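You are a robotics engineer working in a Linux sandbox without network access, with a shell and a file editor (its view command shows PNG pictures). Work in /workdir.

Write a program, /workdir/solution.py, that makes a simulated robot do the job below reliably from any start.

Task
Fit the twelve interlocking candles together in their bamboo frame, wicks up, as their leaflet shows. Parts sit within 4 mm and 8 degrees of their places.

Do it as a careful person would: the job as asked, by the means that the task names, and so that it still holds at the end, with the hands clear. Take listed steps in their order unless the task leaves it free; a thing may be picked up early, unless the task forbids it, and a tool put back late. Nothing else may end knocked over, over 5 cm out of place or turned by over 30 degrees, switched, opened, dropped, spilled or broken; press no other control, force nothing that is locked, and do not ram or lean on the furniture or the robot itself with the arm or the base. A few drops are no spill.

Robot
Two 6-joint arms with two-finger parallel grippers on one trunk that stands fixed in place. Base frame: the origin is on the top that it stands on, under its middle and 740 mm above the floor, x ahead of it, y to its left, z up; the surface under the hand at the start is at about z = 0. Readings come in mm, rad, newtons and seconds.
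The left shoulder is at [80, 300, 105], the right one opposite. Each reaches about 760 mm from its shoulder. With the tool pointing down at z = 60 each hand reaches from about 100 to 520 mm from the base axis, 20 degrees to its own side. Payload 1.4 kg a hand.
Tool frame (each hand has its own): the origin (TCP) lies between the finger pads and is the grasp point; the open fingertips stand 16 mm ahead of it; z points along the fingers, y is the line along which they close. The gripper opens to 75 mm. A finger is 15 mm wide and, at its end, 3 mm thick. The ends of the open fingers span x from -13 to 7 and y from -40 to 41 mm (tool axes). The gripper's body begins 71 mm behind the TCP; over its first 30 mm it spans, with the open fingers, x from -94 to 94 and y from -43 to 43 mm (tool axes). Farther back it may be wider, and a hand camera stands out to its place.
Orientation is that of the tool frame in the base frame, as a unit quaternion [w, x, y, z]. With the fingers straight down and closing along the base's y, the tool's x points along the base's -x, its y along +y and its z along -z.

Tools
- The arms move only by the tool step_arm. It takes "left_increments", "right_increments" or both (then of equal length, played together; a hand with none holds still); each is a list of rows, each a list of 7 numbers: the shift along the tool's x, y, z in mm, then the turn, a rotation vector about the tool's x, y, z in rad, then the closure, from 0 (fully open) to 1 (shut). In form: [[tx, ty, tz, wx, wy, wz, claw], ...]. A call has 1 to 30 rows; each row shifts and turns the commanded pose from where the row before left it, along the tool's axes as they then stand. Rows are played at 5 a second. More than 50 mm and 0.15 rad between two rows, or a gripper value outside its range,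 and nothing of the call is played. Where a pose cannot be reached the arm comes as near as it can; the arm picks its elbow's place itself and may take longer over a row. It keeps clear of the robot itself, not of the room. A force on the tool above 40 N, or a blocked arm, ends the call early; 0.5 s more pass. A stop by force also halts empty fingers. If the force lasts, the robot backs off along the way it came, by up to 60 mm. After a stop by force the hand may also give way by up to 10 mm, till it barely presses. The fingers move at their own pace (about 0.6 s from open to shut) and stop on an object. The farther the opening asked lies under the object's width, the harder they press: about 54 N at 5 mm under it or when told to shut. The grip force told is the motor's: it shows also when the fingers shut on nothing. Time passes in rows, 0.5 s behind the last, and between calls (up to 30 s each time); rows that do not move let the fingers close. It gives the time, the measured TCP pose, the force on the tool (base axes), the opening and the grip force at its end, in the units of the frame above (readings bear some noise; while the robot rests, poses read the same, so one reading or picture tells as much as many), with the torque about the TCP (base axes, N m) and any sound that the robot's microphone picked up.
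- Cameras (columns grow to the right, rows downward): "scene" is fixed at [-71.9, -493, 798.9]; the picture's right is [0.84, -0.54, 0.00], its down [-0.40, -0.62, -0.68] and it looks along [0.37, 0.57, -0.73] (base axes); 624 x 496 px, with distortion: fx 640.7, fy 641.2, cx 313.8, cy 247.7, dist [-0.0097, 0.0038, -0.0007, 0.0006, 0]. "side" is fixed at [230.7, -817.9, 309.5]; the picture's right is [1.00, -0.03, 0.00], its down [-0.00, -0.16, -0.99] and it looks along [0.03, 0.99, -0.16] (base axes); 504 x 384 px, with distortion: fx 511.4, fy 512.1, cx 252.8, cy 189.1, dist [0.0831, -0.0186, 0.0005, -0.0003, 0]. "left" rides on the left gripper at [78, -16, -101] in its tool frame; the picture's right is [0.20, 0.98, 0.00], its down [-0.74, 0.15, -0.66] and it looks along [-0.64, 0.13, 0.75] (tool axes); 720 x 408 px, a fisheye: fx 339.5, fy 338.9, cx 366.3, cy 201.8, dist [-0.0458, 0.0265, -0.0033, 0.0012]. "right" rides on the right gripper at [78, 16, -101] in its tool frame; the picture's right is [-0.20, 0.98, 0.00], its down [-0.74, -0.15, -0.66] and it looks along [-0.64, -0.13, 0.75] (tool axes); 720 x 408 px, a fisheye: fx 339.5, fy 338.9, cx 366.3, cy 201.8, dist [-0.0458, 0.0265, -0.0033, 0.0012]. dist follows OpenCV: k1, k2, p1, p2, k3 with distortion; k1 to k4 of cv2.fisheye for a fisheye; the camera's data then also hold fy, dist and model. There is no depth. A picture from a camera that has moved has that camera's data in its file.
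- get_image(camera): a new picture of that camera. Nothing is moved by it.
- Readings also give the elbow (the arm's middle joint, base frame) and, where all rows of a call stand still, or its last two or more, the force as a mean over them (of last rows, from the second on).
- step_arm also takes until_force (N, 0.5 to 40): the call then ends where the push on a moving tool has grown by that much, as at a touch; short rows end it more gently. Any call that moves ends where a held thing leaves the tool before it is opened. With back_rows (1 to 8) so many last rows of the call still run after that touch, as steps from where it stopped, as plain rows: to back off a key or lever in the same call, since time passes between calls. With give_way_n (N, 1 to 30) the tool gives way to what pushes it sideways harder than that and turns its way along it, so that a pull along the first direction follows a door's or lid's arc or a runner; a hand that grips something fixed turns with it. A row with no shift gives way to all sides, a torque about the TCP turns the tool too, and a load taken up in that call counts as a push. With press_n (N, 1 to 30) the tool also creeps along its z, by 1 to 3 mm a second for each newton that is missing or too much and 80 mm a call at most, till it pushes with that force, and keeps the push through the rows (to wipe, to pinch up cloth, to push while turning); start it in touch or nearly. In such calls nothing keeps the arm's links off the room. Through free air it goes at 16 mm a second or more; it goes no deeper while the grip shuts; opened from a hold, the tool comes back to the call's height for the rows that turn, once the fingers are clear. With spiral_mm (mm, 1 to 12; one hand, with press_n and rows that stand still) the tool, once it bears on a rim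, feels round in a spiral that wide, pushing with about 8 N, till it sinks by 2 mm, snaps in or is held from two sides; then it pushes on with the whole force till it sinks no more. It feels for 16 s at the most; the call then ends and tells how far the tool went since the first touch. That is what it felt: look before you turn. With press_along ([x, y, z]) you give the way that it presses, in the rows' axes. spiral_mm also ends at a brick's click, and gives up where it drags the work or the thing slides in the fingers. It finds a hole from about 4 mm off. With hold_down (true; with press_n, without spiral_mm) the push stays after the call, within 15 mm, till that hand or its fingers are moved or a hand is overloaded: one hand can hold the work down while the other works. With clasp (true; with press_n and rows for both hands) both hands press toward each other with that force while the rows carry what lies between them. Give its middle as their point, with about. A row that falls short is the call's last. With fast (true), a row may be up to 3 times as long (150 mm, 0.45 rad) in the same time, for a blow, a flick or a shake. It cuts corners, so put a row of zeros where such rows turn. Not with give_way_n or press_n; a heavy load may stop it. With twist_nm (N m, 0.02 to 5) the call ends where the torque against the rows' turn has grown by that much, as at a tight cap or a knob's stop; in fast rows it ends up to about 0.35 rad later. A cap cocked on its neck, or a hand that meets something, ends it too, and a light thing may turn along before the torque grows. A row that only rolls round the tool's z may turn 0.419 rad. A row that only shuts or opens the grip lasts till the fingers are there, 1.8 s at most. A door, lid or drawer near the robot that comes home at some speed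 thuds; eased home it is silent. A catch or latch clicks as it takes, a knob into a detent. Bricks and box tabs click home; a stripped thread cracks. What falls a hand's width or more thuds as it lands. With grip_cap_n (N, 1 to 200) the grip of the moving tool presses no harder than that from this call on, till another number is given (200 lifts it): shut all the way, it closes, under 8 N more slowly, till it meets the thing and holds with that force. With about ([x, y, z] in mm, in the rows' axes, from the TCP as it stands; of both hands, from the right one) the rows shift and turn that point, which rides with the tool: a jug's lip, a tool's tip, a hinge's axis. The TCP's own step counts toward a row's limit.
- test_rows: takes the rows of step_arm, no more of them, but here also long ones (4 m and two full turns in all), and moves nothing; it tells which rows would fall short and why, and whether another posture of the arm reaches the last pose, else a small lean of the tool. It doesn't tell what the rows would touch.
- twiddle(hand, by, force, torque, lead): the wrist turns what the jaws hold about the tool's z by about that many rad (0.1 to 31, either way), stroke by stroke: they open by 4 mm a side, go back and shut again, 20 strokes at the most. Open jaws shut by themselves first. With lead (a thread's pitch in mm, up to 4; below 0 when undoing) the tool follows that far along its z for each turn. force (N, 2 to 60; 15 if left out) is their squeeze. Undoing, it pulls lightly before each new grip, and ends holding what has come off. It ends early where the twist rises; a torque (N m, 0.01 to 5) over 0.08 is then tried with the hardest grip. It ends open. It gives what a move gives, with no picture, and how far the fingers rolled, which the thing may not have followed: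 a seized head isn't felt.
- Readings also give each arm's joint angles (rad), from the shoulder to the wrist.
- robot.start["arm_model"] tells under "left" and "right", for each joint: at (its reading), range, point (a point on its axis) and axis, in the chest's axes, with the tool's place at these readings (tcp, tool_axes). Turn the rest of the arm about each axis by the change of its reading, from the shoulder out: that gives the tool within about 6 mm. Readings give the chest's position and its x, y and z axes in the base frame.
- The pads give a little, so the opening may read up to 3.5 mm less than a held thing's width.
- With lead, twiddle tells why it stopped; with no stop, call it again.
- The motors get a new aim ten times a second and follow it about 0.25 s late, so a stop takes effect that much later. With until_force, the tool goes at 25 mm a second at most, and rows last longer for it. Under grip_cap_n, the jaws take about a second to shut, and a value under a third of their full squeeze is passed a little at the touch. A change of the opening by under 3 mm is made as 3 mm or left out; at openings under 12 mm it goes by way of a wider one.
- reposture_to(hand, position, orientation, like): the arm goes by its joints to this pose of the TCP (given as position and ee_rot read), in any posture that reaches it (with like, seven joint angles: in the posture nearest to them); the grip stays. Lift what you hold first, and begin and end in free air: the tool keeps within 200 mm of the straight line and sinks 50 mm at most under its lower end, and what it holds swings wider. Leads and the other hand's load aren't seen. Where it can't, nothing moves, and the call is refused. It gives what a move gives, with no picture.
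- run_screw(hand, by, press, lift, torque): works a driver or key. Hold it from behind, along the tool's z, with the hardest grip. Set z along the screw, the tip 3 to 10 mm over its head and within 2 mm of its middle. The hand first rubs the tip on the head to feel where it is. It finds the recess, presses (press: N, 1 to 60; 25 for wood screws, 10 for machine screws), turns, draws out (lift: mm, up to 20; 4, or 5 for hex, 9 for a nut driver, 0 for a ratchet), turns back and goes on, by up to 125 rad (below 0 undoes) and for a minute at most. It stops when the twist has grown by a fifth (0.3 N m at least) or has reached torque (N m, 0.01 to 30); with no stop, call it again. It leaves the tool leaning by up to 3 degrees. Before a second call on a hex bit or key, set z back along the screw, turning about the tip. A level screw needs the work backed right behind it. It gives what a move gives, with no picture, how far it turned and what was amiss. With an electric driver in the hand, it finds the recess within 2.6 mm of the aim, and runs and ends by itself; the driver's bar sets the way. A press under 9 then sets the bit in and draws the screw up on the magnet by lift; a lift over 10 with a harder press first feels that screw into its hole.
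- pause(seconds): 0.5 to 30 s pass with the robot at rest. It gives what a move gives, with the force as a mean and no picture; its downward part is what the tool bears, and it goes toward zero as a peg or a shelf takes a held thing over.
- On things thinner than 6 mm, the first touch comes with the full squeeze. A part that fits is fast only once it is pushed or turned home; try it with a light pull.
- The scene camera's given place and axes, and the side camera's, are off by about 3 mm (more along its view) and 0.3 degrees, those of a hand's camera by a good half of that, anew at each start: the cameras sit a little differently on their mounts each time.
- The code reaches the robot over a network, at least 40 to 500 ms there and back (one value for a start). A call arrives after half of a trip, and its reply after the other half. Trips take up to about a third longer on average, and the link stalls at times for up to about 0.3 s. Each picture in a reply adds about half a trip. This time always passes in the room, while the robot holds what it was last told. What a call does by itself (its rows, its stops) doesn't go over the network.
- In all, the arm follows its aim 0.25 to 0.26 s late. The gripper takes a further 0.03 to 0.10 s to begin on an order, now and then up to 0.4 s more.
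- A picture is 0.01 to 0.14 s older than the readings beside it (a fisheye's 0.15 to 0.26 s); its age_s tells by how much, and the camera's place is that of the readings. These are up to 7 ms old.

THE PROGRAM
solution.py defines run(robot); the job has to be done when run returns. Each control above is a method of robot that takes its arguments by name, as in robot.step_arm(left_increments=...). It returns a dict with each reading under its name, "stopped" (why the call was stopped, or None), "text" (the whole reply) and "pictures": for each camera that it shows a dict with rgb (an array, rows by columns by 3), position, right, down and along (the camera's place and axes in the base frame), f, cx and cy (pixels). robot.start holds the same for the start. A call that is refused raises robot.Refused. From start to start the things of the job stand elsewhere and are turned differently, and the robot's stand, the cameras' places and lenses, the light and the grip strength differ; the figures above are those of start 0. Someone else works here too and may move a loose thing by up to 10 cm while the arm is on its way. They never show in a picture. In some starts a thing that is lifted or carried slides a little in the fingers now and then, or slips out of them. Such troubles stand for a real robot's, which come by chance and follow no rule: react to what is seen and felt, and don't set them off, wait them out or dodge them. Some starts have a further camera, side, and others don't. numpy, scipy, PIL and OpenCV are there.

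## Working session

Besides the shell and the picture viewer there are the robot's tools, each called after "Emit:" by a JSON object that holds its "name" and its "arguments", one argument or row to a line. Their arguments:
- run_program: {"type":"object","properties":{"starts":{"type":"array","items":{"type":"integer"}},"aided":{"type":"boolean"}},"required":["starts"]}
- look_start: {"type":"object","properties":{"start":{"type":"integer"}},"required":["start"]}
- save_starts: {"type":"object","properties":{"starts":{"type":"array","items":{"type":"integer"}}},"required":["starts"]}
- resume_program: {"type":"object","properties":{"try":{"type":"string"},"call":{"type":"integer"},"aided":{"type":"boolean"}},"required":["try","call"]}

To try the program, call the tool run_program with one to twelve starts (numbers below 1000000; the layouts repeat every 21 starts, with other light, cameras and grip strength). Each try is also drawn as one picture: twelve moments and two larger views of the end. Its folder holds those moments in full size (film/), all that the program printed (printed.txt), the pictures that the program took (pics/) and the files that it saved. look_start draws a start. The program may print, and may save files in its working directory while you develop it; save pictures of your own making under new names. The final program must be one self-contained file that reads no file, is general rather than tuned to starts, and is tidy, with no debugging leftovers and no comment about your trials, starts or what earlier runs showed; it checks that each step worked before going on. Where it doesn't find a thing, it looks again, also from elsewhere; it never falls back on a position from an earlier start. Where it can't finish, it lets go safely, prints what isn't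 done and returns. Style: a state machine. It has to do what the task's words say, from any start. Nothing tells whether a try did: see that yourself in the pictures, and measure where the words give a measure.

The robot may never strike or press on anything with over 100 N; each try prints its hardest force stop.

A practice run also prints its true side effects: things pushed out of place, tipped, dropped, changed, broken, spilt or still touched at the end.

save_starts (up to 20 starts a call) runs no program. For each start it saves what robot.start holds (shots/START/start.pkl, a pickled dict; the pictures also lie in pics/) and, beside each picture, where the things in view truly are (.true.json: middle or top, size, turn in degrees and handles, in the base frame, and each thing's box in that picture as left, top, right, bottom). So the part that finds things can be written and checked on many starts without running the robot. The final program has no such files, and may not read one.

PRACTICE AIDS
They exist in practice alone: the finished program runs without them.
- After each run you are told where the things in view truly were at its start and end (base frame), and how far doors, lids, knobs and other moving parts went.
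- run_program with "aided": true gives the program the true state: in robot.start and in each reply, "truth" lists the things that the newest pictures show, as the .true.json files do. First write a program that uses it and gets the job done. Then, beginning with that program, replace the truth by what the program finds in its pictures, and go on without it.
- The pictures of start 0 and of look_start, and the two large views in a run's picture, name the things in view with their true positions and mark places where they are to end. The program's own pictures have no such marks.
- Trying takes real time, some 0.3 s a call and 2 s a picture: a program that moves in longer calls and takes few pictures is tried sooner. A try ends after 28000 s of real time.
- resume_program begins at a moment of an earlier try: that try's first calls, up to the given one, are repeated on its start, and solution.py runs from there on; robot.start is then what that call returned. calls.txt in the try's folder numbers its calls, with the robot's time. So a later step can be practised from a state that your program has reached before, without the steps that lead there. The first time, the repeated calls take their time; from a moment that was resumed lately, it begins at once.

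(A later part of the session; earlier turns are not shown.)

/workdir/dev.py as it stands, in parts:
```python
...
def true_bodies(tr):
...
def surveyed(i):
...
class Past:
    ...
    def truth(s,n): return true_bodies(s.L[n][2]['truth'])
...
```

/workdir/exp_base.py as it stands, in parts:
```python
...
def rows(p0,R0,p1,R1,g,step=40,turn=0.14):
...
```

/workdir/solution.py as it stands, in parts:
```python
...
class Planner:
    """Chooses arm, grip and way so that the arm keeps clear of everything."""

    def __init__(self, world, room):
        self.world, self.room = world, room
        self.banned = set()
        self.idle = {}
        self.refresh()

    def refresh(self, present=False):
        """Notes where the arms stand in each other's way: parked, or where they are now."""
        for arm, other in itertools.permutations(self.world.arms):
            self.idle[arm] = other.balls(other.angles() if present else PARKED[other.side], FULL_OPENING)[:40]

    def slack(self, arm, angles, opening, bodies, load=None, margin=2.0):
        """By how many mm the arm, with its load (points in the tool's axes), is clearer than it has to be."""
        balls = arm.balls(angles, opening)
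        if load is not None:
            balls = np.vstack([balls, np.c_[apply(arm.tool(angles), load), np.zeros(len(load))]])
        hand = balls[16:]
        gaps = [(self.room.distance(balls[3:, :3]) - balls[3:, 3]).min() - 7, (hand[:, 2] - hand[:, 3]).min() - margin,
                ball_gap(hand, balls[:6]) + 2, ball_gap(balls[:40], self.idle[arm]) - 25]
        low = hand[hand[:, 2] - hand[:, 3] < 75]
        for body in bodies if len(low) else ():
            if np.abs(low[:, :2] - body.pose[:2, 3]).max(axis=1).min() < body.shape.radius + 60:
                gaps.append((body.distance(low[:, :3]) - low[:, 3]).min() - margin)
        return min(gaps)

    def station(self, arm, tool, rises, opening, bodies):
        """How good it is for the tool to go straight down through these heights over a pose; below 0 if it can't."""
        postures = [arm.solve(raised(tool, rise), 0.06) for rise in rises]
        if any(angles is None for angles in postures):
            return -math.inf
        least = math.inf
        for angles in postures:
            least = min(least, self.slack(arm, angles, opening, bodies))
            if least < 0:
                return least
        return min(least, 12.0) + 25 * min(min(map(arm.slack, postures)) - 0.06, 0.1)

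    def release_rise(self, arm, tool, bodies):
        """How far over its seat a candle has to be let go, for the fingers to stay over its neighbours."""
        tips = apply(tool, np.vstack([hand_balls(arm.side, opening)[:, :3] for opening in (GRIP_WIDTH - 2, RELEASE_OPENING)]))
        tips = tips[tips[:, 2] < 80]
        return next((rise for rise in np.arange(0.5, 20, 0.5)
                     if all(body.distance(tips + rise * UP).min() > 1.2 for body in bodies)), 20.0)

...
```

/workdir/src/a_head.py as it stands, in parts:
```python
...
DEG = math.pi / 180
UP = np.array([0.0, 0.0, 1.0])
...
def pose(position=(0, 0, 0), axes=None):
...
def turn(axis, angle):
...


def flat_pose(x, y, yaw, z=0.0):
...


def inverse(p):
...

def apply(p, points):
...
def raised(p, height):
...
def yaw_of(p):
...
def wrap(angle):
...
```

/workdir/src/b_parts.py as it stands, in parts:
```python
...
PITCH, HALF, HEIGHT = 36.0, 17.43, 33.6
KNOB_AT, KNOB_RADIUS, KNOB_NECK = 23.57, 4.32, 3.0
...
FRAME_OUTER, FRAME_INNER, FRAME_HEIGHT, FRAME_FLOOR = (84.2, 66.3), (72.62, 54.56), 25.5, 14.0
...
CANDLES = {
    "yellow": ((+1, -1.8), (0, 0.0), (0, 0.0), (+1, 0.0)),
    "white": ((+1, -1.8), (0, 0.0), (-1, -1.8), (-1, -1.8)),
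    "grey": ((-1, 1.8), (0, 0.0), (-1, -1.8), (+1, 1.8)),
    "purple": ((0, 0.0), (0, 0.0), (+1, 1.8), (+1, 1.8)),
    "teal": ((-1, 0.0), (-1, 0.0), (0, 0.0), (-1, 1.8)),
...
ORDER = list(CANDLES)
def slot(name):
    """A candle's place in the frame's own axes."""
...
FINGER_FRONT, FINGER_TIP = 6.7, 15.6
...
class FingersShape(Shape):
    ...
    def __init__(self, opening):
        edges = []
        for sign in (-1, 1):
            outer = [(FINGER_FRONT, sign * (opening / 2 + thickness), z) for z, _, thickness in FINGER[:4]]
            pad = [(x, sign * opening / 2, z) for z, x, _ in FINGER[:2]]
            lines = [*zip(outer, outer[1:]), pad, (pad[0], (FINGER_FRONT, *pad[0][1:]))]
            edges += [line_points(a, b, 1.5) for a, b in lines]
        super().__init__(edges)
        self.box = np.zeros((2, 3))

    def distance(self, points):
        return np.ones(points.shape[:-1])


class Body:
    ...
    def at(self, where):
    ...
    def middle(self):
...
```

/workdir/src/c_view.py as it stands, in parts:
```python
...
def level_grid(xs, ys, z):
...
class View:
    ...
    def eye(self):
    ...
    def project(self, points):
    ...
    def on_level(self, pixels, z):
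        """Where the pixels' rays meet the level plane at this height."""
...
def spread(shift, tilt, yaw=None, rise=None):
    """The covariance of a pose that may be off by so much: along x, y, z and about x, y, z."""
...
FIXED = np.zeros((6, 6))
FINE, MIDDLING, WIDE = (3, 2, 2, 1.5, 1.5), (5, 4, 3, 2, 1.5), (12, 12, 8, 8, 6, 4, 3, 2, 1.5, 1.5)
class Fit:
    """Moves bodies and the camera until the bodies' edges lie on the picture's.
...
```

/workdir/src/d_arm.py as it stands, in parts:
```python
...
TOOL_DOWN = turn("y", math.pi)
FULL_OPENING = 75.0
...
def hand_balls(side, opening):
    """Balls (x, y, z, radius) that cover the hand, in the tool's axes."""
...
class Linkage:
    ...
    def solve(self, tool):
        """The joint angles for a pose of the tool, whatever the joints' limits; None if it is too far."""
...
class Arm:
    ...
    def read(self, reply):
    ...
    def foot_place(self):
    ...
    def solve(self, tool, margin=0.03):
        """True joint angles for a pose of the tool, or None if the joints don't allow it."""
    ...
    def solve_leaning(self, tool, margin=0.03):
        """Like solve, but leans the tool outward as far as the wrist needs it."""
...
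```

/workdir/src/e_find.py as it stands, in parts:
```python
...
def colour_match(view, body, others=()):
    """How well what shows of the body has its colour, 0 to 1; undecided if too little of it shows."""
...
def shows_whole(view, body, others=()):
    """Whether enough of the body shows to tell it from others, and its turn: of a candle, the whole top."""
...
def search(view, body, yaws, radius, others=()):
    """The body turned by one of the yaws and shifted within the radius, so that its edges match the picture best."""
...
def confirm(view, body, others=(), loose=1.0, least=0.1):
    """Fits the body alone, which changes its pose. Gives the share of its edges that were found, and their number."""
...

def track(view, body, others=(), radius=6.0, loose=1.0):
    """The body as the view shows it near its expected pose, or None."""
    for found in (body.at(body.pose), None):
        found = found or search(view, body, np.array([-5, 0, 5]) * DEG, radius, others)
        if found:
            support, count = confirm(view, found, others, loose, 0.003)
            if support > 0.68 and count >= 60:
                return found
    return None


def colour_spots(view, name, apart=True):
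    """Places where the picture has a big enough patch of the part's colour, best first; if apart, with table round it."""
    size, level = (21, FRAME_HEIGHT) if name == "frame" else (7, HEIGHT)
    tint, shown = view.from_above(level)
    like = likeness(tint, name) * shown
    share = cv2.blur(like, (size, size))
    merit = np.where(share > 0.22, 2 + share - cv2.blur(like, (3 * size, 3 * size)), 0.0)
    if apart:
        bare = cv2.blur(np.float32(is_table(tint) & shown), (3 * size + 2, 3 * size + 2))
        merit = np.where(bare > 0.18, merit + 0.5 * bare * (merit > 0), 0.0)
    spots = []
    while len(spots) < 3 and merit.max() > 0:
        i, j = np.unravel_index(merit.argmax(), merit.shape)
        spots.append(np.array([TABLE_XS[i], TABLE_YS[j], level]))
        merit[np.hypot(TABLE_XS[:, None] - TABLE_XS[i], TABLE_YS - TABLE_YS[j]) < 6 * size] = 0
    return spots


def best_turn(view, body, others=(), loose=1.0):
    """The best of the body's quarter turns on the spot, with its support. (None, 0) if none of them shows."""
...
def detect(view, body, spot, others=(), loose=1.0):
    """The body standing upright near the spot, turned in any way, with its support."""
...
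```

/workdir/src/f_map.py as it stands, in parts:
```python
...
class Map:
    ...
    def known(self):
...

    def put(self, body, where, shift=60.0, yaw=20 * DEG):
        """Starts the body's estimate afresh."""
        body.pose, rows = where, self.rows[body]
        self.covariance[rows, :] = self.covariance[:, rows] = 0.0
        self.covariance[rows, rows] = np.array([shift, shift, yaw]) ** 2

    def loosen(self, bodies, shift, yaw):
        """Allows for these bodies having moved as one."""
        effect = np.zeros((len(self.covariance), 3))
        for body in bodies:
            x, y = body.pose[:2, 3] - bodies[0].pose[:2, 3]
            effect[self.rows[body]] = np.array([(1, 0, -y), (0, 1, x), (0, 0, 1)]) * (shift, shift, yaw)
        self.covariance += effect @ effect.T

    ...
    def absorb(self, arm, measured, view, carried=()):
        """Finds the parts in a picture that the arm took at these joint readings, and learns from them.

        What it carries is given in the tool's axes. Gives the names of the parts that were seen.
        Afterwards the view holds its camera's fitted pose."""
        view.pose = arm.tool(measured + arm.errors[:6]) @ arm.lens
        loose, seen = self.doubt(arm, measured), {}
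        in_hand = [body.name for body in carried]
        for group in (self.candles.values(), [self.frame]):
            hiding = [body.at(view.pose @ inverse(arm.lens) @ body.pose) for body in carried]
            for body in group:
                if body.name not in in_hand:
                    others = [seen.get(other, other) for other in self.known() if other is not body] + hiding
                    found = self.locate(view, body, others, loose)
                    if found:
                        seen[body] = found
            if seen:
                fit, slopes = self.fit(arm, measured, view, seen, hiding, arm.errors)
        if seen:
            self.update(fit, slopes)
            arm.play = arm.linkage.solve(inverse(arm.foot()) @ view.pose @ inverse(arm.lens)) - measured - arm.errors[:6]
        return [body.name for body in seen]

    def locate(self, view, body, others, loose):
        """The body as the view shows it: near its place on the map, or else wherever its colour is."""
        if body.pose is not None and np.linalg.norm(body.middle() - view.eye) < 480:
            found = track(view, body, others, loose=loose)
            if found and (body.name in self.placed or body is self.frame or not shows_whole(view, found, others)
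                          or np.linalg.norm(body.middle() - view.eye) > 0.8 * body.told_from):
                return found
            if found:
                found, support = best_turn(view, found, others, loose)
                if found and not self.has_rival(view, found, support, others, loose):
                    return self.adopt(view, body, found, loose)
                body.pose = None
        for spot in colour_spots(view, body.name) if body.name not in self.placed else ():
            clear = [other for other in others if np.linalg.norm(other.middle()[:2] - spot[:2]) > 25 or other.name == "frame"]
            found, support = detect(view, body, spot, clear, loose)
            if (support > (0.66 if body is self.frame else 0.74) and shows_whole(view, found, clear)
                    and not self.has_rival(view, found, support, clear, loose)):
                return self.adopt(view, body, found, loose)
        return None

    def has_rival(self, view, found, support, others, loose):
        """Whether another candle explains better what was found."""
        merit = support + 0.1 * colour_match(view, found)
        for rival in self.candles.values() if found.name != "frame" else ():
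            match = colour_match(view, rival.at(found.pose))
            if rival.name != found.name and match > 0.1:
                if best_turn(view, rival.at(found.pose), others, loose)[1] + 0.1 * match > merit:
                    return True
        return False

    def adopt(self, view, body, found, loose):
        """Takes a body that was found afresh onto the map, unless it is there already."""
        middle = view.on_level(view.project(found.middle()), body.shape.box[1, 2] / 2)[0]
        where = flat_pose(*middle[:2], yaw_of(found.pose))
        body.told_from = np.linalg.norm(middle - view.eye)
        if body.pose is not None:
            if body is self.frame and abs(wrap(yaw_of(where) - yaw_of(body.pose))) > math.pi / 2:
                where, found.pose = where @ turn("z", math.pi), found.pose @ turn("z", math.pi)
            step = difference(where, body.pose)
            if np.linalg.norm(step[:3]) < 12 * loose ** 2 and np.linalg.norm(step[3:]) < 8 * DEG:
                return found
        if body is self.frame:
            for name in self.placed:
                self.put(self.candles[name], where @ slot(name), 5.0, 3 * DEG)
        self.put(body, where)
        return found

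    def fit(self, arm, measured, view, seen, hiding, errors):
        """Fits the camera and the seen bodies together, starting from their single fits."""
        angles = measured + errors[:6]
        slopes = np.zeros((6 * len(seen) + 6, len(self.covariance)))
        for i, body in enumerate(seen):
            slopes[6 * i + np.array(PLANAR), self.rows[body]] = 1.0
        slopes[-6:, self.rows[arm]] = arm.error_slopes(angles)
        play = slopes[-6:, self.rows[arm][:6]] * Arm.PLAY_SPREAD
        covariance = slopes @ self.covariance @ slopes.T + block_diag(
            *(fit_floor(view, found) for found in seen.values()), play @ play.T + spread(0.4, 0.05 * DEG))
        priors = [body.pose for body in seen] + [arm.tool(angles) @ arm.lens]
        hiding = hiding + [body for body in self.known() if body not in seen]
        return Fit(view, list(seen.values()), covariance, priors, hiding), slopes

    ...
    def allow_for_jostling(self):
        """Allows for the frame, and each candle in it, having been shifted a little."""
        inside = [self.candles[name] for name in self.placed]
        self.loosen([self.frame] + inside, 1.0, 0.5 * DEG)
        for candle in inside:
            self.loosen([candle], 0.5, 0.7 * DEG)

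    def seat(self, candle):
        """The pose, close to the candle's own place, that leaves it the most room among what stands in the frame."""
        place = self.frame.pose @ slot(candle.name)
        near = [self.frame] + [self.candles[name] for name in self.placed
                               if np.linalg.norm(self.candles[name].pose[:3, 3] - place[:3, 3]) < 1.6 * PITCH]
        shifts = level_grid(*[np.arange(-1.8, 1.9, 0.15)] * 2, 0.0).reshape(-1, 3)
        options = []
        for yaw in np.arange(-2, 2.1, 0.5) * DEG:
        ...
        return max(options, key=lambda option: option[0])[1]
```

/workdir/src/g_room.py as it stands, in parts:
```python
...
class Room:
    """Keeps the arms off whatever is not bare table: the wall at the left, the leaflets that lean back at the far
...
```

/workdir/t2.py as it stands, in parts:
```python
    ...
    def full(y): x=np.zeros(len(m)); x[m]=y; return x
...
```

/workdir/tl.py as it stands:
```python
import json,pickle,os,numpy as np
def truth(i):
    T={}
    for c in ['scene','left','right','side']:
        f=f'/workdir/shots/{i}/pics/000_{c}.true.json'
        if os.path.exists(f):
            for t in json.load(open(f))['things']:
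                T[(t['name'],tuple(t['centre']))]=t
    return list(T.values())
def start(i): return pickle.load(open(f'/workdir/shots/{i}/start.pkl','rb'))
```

```bash
cd /workdir && cp -r src v/src_v1 && cat > src/h_plan.py <<'E'


# ---------------------------------------------------------------- grips and ways

GRIP_DEPTH, GRIP_WIDTH, RELEASE_OPENING, APPROACH_OPENING = 12.0, 2 * HALF, 41.0, 50.0
PICK_RISE, SLOT_RISE, ARRIVAL_RISE = GRIP_DEPTH + 16.0, HEIGHT + 5.0, HEIGHT + 13.0
TILTS, STEEP_TILTS, LEANS = (0, 8, -8, 16, -16, 24, 32), (-24, -32, 40, 48), (8, -8, 16, -16, 24, -24)
PARKED = {"left": np.array([0.0, -0.4, 1.95, 1.45, 1.57, 0.0]), "right": np.array([0.15, -0.4, 1.85, 1.45, 1.57, 0.0])}

# A way to take a candle: from which of its four sides, tilted about the line of closing, leaning across it (degrees).
Pinch = collections.namedtuple("Pinch", "quarter tilt lean")
PLAIN = [Pinch(*key) for key in itertools.product(range(4), TILTS, [0])]
AWKWARD = [Pinch(*key) for key in itertools.product(range(4), TILTS + STEEP_TILTS, (0, *LEANS))]

# What to do with a candle. Without a spot on the table to take it to, it goes into the frame.
Plan = collections.namedtuple("Plan", "candle arm pinch spot")


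@functools.lru_cache(maxsize=None)
def grip_of(candle, pinch):
    """The tool's pose, in the candle's axes, that pinches it by two flat cheeks, just behind any knob on them."""
    turned, tilt, lean = turn("z", pinch.quarter * math.pi / 2), pinch.tilt * DEG, pinch.lean * DEG
    knobs = [centre @ turned[:2, :2] for centre in candle.shape.knobs]
    setback = max([2.0] + [KNOB_RADIUS + 2.3 - x for x, y in knobs if abs(y) > HALF])
    corner = (-setback - GRIP_DEPTH * math.tan(max(tilt, 0)), 0, 6 - GRIP_DEPTH + 11.7 * math.sin(max(-tilt, 0)))
    pivot = pose((0, 0, HEIGHT - 6 - 7 * abs(math.sin(lean)))) @ turn("x", lean)
    return turned @ pivot @ pose(corner) @ turn("x", math.pi) @ turn("y", -tilt) @ pose((-FINGER_FRONT, 0, -FINGER_TIP))


def ball_gap(first, second):
    return (np.linalg.norm(first[:, None, :3] - second[:, :3], axis=2) - first[:, 3:] - second[:, 3]).min()


class Planner:
    """Chooses arm, grip and way so that the arm keeps clear of everything."""

    def __init__(self, world, room):
        self.world, self.room = world, room
        self.failed = set()
        self.idle = {}
        self.refresh()

    def refresh(self, present=False):
        """Notes where the arms stand in each other's way: parked, or where they are now."""
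        for arm, other in itertools.permutations(self.world.arms):
            self.idle[arm] = other.balls(other.angles() if present else PARKED[other.side], FULL_OPENING)[:40]

    def slack(self, arm, angles, opening, bodies, load=None):
        """By how many mm the arm, with its load (points in the tool's axes), is clearer than it has to be."""
        balls = arm.balls(angles, opening)
        if load is not None:
            balls = np.vstack([balls, np.c_[apply(arm.tool(angles), load), np.zeros(len(load))]])
        hand = balls[16:]
        gaps = [(self.room.distance(balls[3:, :3]) - balls[3:, 3]).min() - 7, (hand[:, 2] - hand[:, 3]).min() - 2,
                ball_gap(hand, balls[:6]) - 8, ball_gap(balls[:40], self.idle[arm]) - 25]
        low = hand[hand[:, 2] - hand[:, 3] < 110]
        for body in bodies if len(low) else ():
            if np.abs(low[:, :2] - body.pose[:2, 3]).max(axis=1).min() < body.shape.radius + 45:
                gaps.append((body.distance(low[:, :3]) - low[:, 3]).min() - 2)
        return min(gaps)

    def station(self, arm, tool, rises, opening, bodies):
        """How good it is for the tool to go straight down through these heights over a pose; below 0 if it can't."""
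        postures = []
        for rise in rises:
            postures.append(arm.solve(raised(tool, rise), 0.06))
            if postures[-1] is None:
                return -math.inf
        least = math.inf
        for angles in postures:
            least = min(least, self.slack(arm, angles, opening, bodies))
            if least < 0:
                return least
        return min(least, 12.0) + 25 * min(min(map(arm.slack, postures)) - 0.06, 0.1)

    def pick_merit(self, arm, tool, bodies):
        return self.station(arm, tool, (0.0, PICK_RISE), APPROACH_OPENING, bodies)

    def insertion_merit(self, arm, tool, bodies):
        return self.station(arm, tool, (SLOT_RISE, GRIP_DEPTH + 14.0), GRIP_WIDTH + 8, bodies)

    def release_rise(self, arm, tool, bodies):
        """How far over its seat a candle has to be let go, for the fingers to stay over its neighbours."""
        tips = apply(tool, np.vstack([hand_balls(arm.side, opening)[:, :3] for opening in (GRIP_WIDTH - 2, RELEASE_OPENING + 2)]))
        tips = tips[tips[:, 2] < 80]
        near = [body for body in bodies if body.distance(tips).min() < 25]
        return next((rise for rise in np.arange(0.5, 25, 0.5)
                     if all(body.distance(tips + rise * UP).min() > 1.2 for body in near)), 25.0)

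    def drawback(self, candle, arm, pinch):
        """What speaks against a pinch: its slant, and that it or one like it has failed."""
        failures = [key for key in self.failed if key[:2] == (candle, arm) and key[2].quarter == pinch.quarter]
        return 0.2 * abs(pinch.tilt) + 0.35 * abs(pinch.lean) + 4 * len(failures) + 50 * ((candle, arm, pinch) in failures)

    def picks(self, candle, pinches, ignored=None):
        """The merit of each way in which the candle can be taken from where it stands."""
        bodies = [body for body in self.world.others(candle) if body is not ignored]
        merits = {(arm, pinch): self.pick_merit(arm, candle.pose @ grip_of(candle, pinch), bodies)
                  for arm, pinch in itertools.product(self.world.arms, pinches)}
        return {key: merit - self.drawback(candle, *key) for key, merit in merits.items() if merit >= 0}

    def insertions(self, candle):
        """The merit of each way in which the candle can be brought into its place in the frame."""
        bodies, result = self.world.others(candle), {}
        for arm, pinch in itertools.product(self.world.arms, PLAIN):
            tool = self.world.seat(candle) @ grip_of(candle, pinch)
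            merit = self.insertion_merit(arm, tool, bodies)
            if merit >= 0:
                result[arm, pinch] = merit - 0.3 * self.release_rise(arm, tool, bodies) - 0.5 * self.drawback(candle, arm, pinch)
        return result

    def choose(self, candle, active):
        """The plan that takes the candle into the frame; else to a better spot; else that clears the way to it."""
        self.refresh()
        insertions, picks = self.insertions(candle), self.picks(candle, PLAIN)
        direct = {key: merit + insertions[key] + (key[0] is active) for key, merit in picks.items() if key in insertions}
        if direct and max(direct.values()) > -20:
            return Plan(candle, *max(direct, key=direct.get), None)
        if not insertions:
            return None
        plan = self.detour(candle, self.picks(candle, AWKWARD), insertions)
        loose = [other for other in self.world.others(candle) if other.name in CANDLES and other.name not in self.world.placed]
        for other in sorted(loose, key=lambda other: np.linalg.norm(other.middle() - candle.middle()))[:3]:
            if plan is None and self.picks(candle, AWKWARD, ignored=other):
                plan = self.detour(other, self.picks(other, AWKWARD), self.insertions(other), away_from=candle.middle())
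        return plan

    def free_spots(self, candle, start, away_from):
        """Roomy spots on the table, those on the way from the start to the frame first."""
        spots = level_grid(np.arange(150, 460, 20), np.arange(-140, 400, 20), HEIGHT / 2).reshape(-1, 3)
        room = np.min([self.room.distance(spots) - 15] + [body.distance(spots) for body in self.world.others(candle)], axis=0)
        way = np.linalg.norm(spots - start, axis=1) + np.linalg.norm(spots - self.world.frame.middle(), axis=1)
        merit = np.where(room > 38, np.minimum(room, 65) - 0.08 * way, -math.inf)
        if away_from is not None:
            merit[np.linalg.norm(spots - away_from, axis=1) < 140] = -math.inf
        while merit.max() > -math.inf:
            spot = spots[merit.argmax()]
            merit[np.linalg.norm(spots - spot, axis=1) < 50] = -math.inf
            yield spot

    def detour(self, candle, picks, insertions, away_from=None, hold=None):
        """The plan that sets the candle down on a spot from which it can be taken again in a better way."""
        bodies, options = self.world.others(candle), []
        firsts, seconds = (sorted(merits, key=merits.get, reverse=True)[:8] for merits in (picks, insertions))
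        start = candle.middle() if hold is None else self.world.frame.middle()
        for spot in self.free_spots(candle, start, away_from) if firsts else ():
            for yaw in np.arange(0, 360, 20) * DEG:
                goal = flat_pose(*spot[:2], yaw)
                downs = {key: self.pick_merit(key[0], goal @ (grip_of(candle, key[1]) if hold is None else inverse(hold)), bodies)
                         for key in firsts}
                merits = {key: picks[key] + 0.5 * down for key, down in downs.items() if down >= 2}
                if merits:
                    agains = {key: self.pick_merit(key[0], goal @ grip_of(candle, key[1]), bodies) for key in seconds}
                    onward = max([again + insertions[key] for key, again in agains.items() if again >= 3], default=-50.0)
                    best = max(merits, key=merits.get)
                    options.append((merits[best] + onward, onward, Plan(candle, *best, goal)))
            if sum(onward > 0 for _, onward, _ in options) >= 8:
                break
        return max(options, key=lambda option: option[0])[2] if options else None

    def lookouts(self, point, active):
        """Arms and joint angles from which a hand's camera looks down on the point, from different sides."""
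        self.refresh()
        for twist, arm in itertools.product((0, 90, -90, 45, -45), sorted(self.world.arms, key=lambda arm: arm is not active)):
            way = point[:2] - arm.foot_place()
            turned = flat_pose(*point[:2], math.atan2(way[1], way[0]) + twist * DEG, point[2])
            for tilt, lean in itertools.product((0, 15, 30), (0, 15, -15)):
                angles = arm.solve(turned @ turn("z", -twist * DEG) @ turn("y", -tilt * DEG) @ turn("x", lean * DEG)
                                   @ turn("z", twist * DEG) @ TOOL_DOWN @ pose((25, 0, -95)))
                if angles is not None and self.slack(arm, angles, FULL_OPENING, self.world.known()) > 5:
                    yield arm, angles
                    break

    def route(self, arm, goal, opening, load=None):
        """True joint angles that lead to the goal, closely spaced where the way is tight; None if no way is found."""
        self.refresh(present=True)
        bodies = self.world.known()
        return Route(arm, goal, lambda angles: self.slack(arm, angles, opening, bodies, load)).find()


class Route:
    """The search for a way between two postures that keeps the more clear the farther it is from them."""

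    def __init__(self, arm, goal, slack):
        self.arm, self.slack, self.ends = arm, slack, (arm.angles(), goal)
        self.floors = [min(slack(angles) - 1.5, 0.0) for angles in self.ends]
        self.end_marks = [self.marks(angles) for angles in self.ends]

    def marks(self, angles):
        return apply(self.arm.tool(angles), [(0, 0, FINGER_TIP), (90, 0, -110), (-90, 0, -70), (-44, 0, -190)])

    def leg(self, start, end):
        """The postures after the start on a straight line to the end, or None if that line isn't clear."""
        travel = np.linalg.norm(self.marks(start) - self.marks(end), axis=1).max() + 20 * np.abs(end - start).max() + 1e-6
        postures, share, slack = [], 0.0, self.slack(start)
        while share < 1:
            share = min(1.0, share + np.clip(1.5 * slack, 8.0, 45.0) / travel)
            postures.append(start + share * (end - start))
            marks, slack = self.marks(postures[-1]), self.slack(postures[-1])
            if slack < min(10.0, *(floor + 0.15 * np.linalg.norm(marks - end_marks, axis=1).min()
                                   for floor, end_marks in zip(self.floors, self.end_marks))):
                return None
        return postures

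    def through(self, corners):
        postures = []
        for start, end in zip(corners, corners[1:]):
            leg = self.leg(start, end)
            if leg is None:
                return None
            postures += leg
        return postures

    def find(self):
        start, goal = self.ends
        for height in (75, 100, 125, 150, 180):
            tops = [self.arm.solve_leaning(raised(tool, max(height - tool[2, 3], 0.0))) for tool in map(self.arm.tool, self.ends)]
            postures = all(top is not None for top in tops) and self.through([start, *tops, goal])
            if postures:
                return postures
        corners = self.explore()
        return corners and self.through(self.shortened(corners))

    def explore(self):
        """Grows a random tree of clear legs from each end until the two meet. Gives the corners of that way."""
        random, limits = np.random.default_rng(0), self.arm.linkage.limits + self.arm.errors[:6, None]
        trees = [[[end]] for end in self.ends]
        for attempt in range(1500):
            own, other = trees[attempt % 2], trees[1 - attempt % 2]
            aim = self.ends[attempt % 2] + random.normal(0, random.uniform(0.05, 0.7), 6)
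            branch = min(own, key=lambda branch: np.linalg.norm(branch[-1] - aim))
            step = np.clip(aim, limits[:, 0] + 0.04, limits[:, 1] - 0.04) - branch[-1]
            tip = branch[-1] + step * min(1.0, 0.4 / (np.linalg.norm(step) + 1e-9))
            if self.leg(branch[-1], tip):
                own.append(branch + [tip])
                nearest = min(other, key=lambda branch: np.linalg.norm(branch[-1] - tip))
                corners = (own[-1] + nearest[::-1])[::1 - 2 * (attempt % 2)]
                if self.leg(tip, nearest[-1]) and self.through(corners):
                    return corners
        return None

    def shortened(self, corners):
        result, index = corners[:1], 0
        while index < len(corners) - 1:
            index = next(far for far in range(len(corners) - 1, index, -1) if self.leg(corners[index], corners[far]))
            result.append(corners[index])
        return result
E
python3 - <<'E'
s=open('src/f_map.py').read()
a=s.index('    def seat(self, candle):')
s=s[:a]+'''    def seat(self, candle, inward=0.0):
        """The candle's place in the frame, moved by so much away from any wall beside it."""
        place = slot(candle.name)
        beside_wall = np.abs(place[:2, 3]) + PITCH > FRAME_INNER
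        return self.frame.pose @ pose(np.r_[-inward * np.sign(place[:2, 3]) * beside_wall, 0.0]) @ place

    def entry(self, candle):
        """The pose, close to the candle's place, in which it passes between its neighbours with the most room."""
        place = self.seat(candle)
        near = [other for other in self.inside() if np.linalg.norm(self.seat(other)[:3, 3] - place[:3, 3]) < 1.6 * PITCH]
        if not near:
            return self.seat(candle, 1.0)
        place[:2, 3] += np.mean([(other.pose - self.seat(other))[:2, 3] for other in near], axis=0)
        shifts = level_grid(*[np.arange(-2.1, 2.2, 0.15)] * 2, 0.0).reshape(-1, 3)
        options = []
        for yaw in np.arange(-3, 3.1, 0.5) * DEG:
            rim = apply(place @ turn("z", yaw), np.c_[candle.shape.outline, np.full(len(candle.shape.outline), 8.0)])
            room = np.min([other.distance(rim + shifts[:, None]).min(axis=1) for other in near], axis=0)
            merit = np.minimum(room, 1.1) - 0.1 * (shifts ** 2).sum(axis=1) - 0.1 * (HALF * yaw) ** 2
            options.append((merit.max(), pose(shifts[merit.argmax()]) @ place @ turn("z", yaw)))
        return max(options, key=lambda option: option[0])[1]

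    def sighting(self, view, candle):
        """The pose in which the view shows the candle in or over its place in the frame, or None."""
        best, best_support, others = None, 0.5, self.others(candle)
        for height in (0, 4, 8, 12):
            start = raised(self.seat(candle), height)
            found = search(view, candle.at(start), np.array([-2, 0, 2]) * DEG, 3.0, others)
            if found:
                fit = Fit(view, [found], block_diag(spread(1.5, 2 * DEG, rise=3.0), FIXED), [start, view.pose], others, MIDDLING)
                if fit.support[candle.name] > best_support and fit.count[candle.name] >= 60 and colour_match(view, found, others) > 0.003:
                    best, best_support = found.pose, fit.support[candle.name] + 0.03
        return best
'''
s=s.replace('''    def put(self, body''','''    def others(self, body):
        return [other for other in self.known() if other is not body]

    def inside(self):
        return [self.candles[name] for name in self.placed]

    def put(self, body''')
s=s.replace('''    def loosen(self, bodies''','''    def attach(self, candle, where, shift, yaw):
        """Starts the estimate of a candle in the frame afresh: apart from these errors, it is as sure as the frame's."""
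        self.put(candle, where, shift, yaw)
        x, y = where[:2, 3] - self.frame.pose[:2, 3]
        link = np.eye(len(self.covariance))
        link[np.ix_(self.rows[candle], self.rows[self.frame])] = [(1, 0, -y), (0, 1, x), (0, 0, 1)]
        self.covariance = link @ self.covariance @ link.T

    def loosen(self, bodies''')
s=s.replace('''        inside = [self.candles[name] for name in self.placed]
        self.loosen([self.frame] + inside, 1.0, 0.5 * DEG)
        for candle in inside:
            self.loosen([candle], 0.5, 0.7 * DEG)
''','''        self.loosen([self.frame] + self.inside(), 1.0, 0.5 * DEG)
        for candle in self.inside():
            self.loosen([candle], 0.7, 1.0 * DEG)
''')
a=s.index('    def locate(self'); b=s.index('    def has_rival')
s=s[:a]+'''    def locate(self, view, body, others, loose):
        """The body as the view shows it: near its place on the map, or else wherever its colour is."""
        if body.pose is not None and np.linalg.norm(body.middle() - view.eye) < 480:
            found, support = track(view, body, others, loose)
            if found and (body.name in self.placed or body is self.frame or not shows_whole(view, found, others)
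                          or np.linalg.norm(body.middle() - view.eye) > 0.8 * body.told_from):
                return found
            if found:
                found, support = max((found, support), best_turn(view, found, others, loose), key=lambda option: option[1])
                if not self.has_rival(view, found, support + 0.03, others, loose):
                    return self.adopt(view, body, found, loose)
                body.pose = None
        for spot in colour_spots(view, body.name) if body.name not in self.placed else ():
            clear = [other for other in others if np.linalg.norm(other.middle()[:2] - spot[:2]) > 25 or other.name == "frame"]
            found, support = detect(view, body, spot, clear, loose)
            if (support > (0.66 if body is self.frame else 0.72) and shows_whole(view, found, clear)
                    and not self.has_rival(view, found, support, clear, loose)):
                return self.adopt(view, body, found, loose)
        return None

'''+s[b:]
s=s.replace('''        if body is self.frame:
            for name in self.placed:
                self.put(self.candles[name], where @ slot(name), 5.0, 3 * DEG)
        self.put(body, where)
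        return found
''','''        self.put(body, where)
        for candle in self.inside() if body is self.frame else ():
            self.attach(candle, self.seat(candle), 1.5, 2 * DEG)
        return found

    def notice_moves(self, view, seen, loose):
        """Allows for the bodies that stand off their places on the map, more than the others do, having been moved."""
        steps = {body: view.on_level(view.project(found.middle()), body.middle()[2])[0] - body.middle() for body, found in seen.items()}
        common, allowed = (np.median(list(steps.values()), axis=0), 2.0) if len(seen) > 2 else (0.0, 5.0)
        for body, step in steps.items():
            limit = loose * (allowed + 0.01 * np.linalg.norm(body.middle() - view.eye))
            if np.linalg.norm(step - common) > limit or abs(wrap(yaw_of(seen[body].pose) - yaw_of(body.pose))) > 5 * DEG * loose:
                self.loosen([body] + (self.inside() if body is self.frame else []), 10.0, 8 * DEG)
''')
s=s.replace('''            if seen:
                fit, slopes = self.fit(arm, measured, view, seen, hiding, arm.errors)
''','''            if seen:
                self.notice_moves(view, seen, loose)
                fit, slopes = self.fit(arm, measured, view, seen, hiding)
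''')
s=s.replace('''    def fit(self, arm, measured, view, seen, hiding, errors):''','''    def fit(self, arm, measured, view, seen, hiding):''').replace("angles = measured + errors[:6]","angles = measured + arm.errors[:6]")
s=s.replace("others = [seen.get(other, other) for other in self.known() if other is not body] + hiding","others = [seen.get(other, other) for other in self.others(body)] + hiding")
open('src/f_map.py','w').write(s)
s=open('src/e_find.py').read()
a=s.index('def track('); b=s.index('def colour_spots')
s=s[:a]+'''def track(view, body, others=(), loose=1.0):
    """The body as the view shows it near its expected pose, with its support. (None, 0) if it doesn't show there."""
    best, best_support = None, 0.0
    for radius in (0.0, 9.0 * min(loose, 2.0)):
        found = search(view, body, np.array([-5, 0, 5]) * DEG, radius, others) if radius else body.at(body.pose)
        if found:
            support, count = confirm(view, found, others, loose, 0.003)
            if support > max(best_support + 0.03, 0.7 - 0.15 * min(count / 150, 1)) and count >= 60:
                best, best_support = found, support
        if best_support > 0.8:
            break
    return best, best_support


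'''+s[b:]
open('src/e_find.py','w').write(s)
s=open('src/b_parts.py').read()
s=s.replace('''        self.box = np.zeros((2, 3))

    def distance(self, points):
        return np.ones(points.shape[:-1])
''','''        self.box = np.zeros((2, 3))
''')
open('src/b_parts.py','w').write(s)
E
cat > t15.py <<'E'
from dev import *
import time
def simulate(M,R,label):
    P=Planner(M,R); out=[]; act=None; t0=time.time(); bad=0
    for A in M.arms: A.measured=PARKED[A.side]-A.errors[:6]
    for n in ORDER:
        s=n[:3]+':'; plain=True
        for k in range(5):
            p=P.choose(M.candles[n],act)
            if p is None: s+='NONE'; plain=False; bad+=1; break
            c=p.candle; g=grip_of(c,p.pinch); A=p.arm
            if act not in (None,A):
                if not P.route(act,PARKED[act.side],50): s+='NOPARK'; bad+=1
                act.measured=PARKED[act.side]-act.errors[:6]
            act=A; m=P.pick_merit(A,c.pose@g,M.others(c)); t1=time.time()
            q=A.solve(raised(c.pose@g,PICK_RISE)); w1=P.route(A,q,50)
            A.measured=q-A.errors[:6]; load=apply(inverse(g),c.shape.points[::8]); c.pose=None
            goal=M.seat(c) if p.spot is None else p.spot
            q=A.solve_leaning(raised(goal@g,ARRIVAL_RISE if p.spot is None else PICK_RISE)); w2=P.route(A,q,35,load); A.measured=q-A.errors[:6]
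            s+='%s%s%d/%d/%d(%d)%s%s '%('' if c.name==n else '['+c.name+']',A.side[0],*p.pinch,m,'' if w1 and w2 else 'NOWAY%d%d'%(w1 is None,w2 is None),'{%d,%d,%.0fs}'%(len(w1 or []),len(w2 or []),time.time()-t1) if time.time()-t1>2 else ''); c.pose=goal
            bad+=not(w1 and w2); plain&=bool(w1 and w2 and p.spot is None and '{' not in s)
            if p.spot is None: break
        else: s+='LOOP'; bad+=1
        c=M.candles[n]; c.pose=M.seat(c); M.placed.append(n)
        if not plain: out.append(s)
    print(label,'BAD' if bad else 'ok',round(time.time()-t0),' '.join(out),flush=True)
if __name__=='__main__':
  for i in map(int,sys.argv[1:]):
    M,V=surveyed(i); R=Room(V,M.known(),M.arms); B=true_bodies(truth(i))
    if abs(wrap(yaw_of(M.frame.pose)-yaw_of(B['frame'].pose)))>1.5: M.frame.pose=M.frame.pose@turn('z',np.pi)
    simulate(M,R,i)
E
export OMP_NUM_THREADS=1 OPENBLAS_NUM_THREADS=1; (python3 t15.py $(seq 0 10) > v/o1.txt 2>&1 &  python3 t15.py $(seq 11 20) > v/o2.txt 2>&1; wait); cat v/o1.txt v/o2.txt
```

```text
0 ok 2 whi:r0/0/0(-66) r2/0/0(12) 
1 ok 2 blu:l0/-8/0(13) l1/0/0(14) 
2 ok 2 ora:r1/16/-8(14) r0/8/0(14) 
3 ok 3 gre:l2/32/-8(14) l3/0/0(14)  red:l3/-32/8(6) l0/0/0(14) 
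4 ok 2 
5 ok 2 
6 ok 2 gre:l0/-16/0(14) l2/0/0(14)  ora:r0/0/0(-16) r3/24/0(14) 
7 ok 3 yel:l3/0/8(14) l0/24/0(14)  gre:l1/0/0(9) l0/8/0(14) 
8 ok 3 yel:l1/-24/16(11) l2/8/0(14)  gre:l3/-8/0(14) l3/8/0(14)  bro:r2/0/0(14) l2/0/0(-95) 
9 ok 2 bla:l2/-24/-8(13) l3/0/0(14) 
10 ok 3 whi:l2/0/8(14) l2/0/0(14)  red:l0/8/-8(7) l2/0/0(14) 
11 ok 3 pur:l0/0/-8(14) l2/8/0(14)  bro:r2/0/0(14) l2/0/0(-95) 
12 ok 4 pur:l1/0/0(14) l2/0/0(14)  gre:l1/-24/-16(8) l2/0/0(14)  red:l1/-32/0(6) l2/0/0(14)  bla:l1/-16/0(14) l2/0/0(14) 
13 ok 4 yel:l2/-32/-8(6) l0/0/0(14)  whi:l2/0/8(14) l2/0/0(14)  tea:r0/-8/0(13) l3/0/0(-80)  gre:l1/-32/8(10) l2/0/0(14)  bla:l0/0/-16(11) l2/0/0(14) 
14 ok 4 tea:r0/-8/0(13) l1/0/0(-84)  red:l3/-8/16(12) l3/0/0(14)  bla:l1/-16/-8(13) l3/0/0(14) 
15 ok 3 whi:r3/0/-24(8) l0/0/0(-48)  red:l0/-32/-16(9) l1/0/0(14) 
16 ok 4 tea:r3/0/0(3) r1/8/0(14)  blu:r2/0/0(-27) r1/16/0(14)  red:l3/-24/8(3) l3/0/0(14) 
17 ok 3 whi:r2/0/0(14) l2/0/0(-95)  tea:r3/-8/0(14) l3/0/0(-79) 
18 ok 2 
19 ok 2 
20 ok 2 bro:r0/-8/0(14) l2/0/0(-58) 
```

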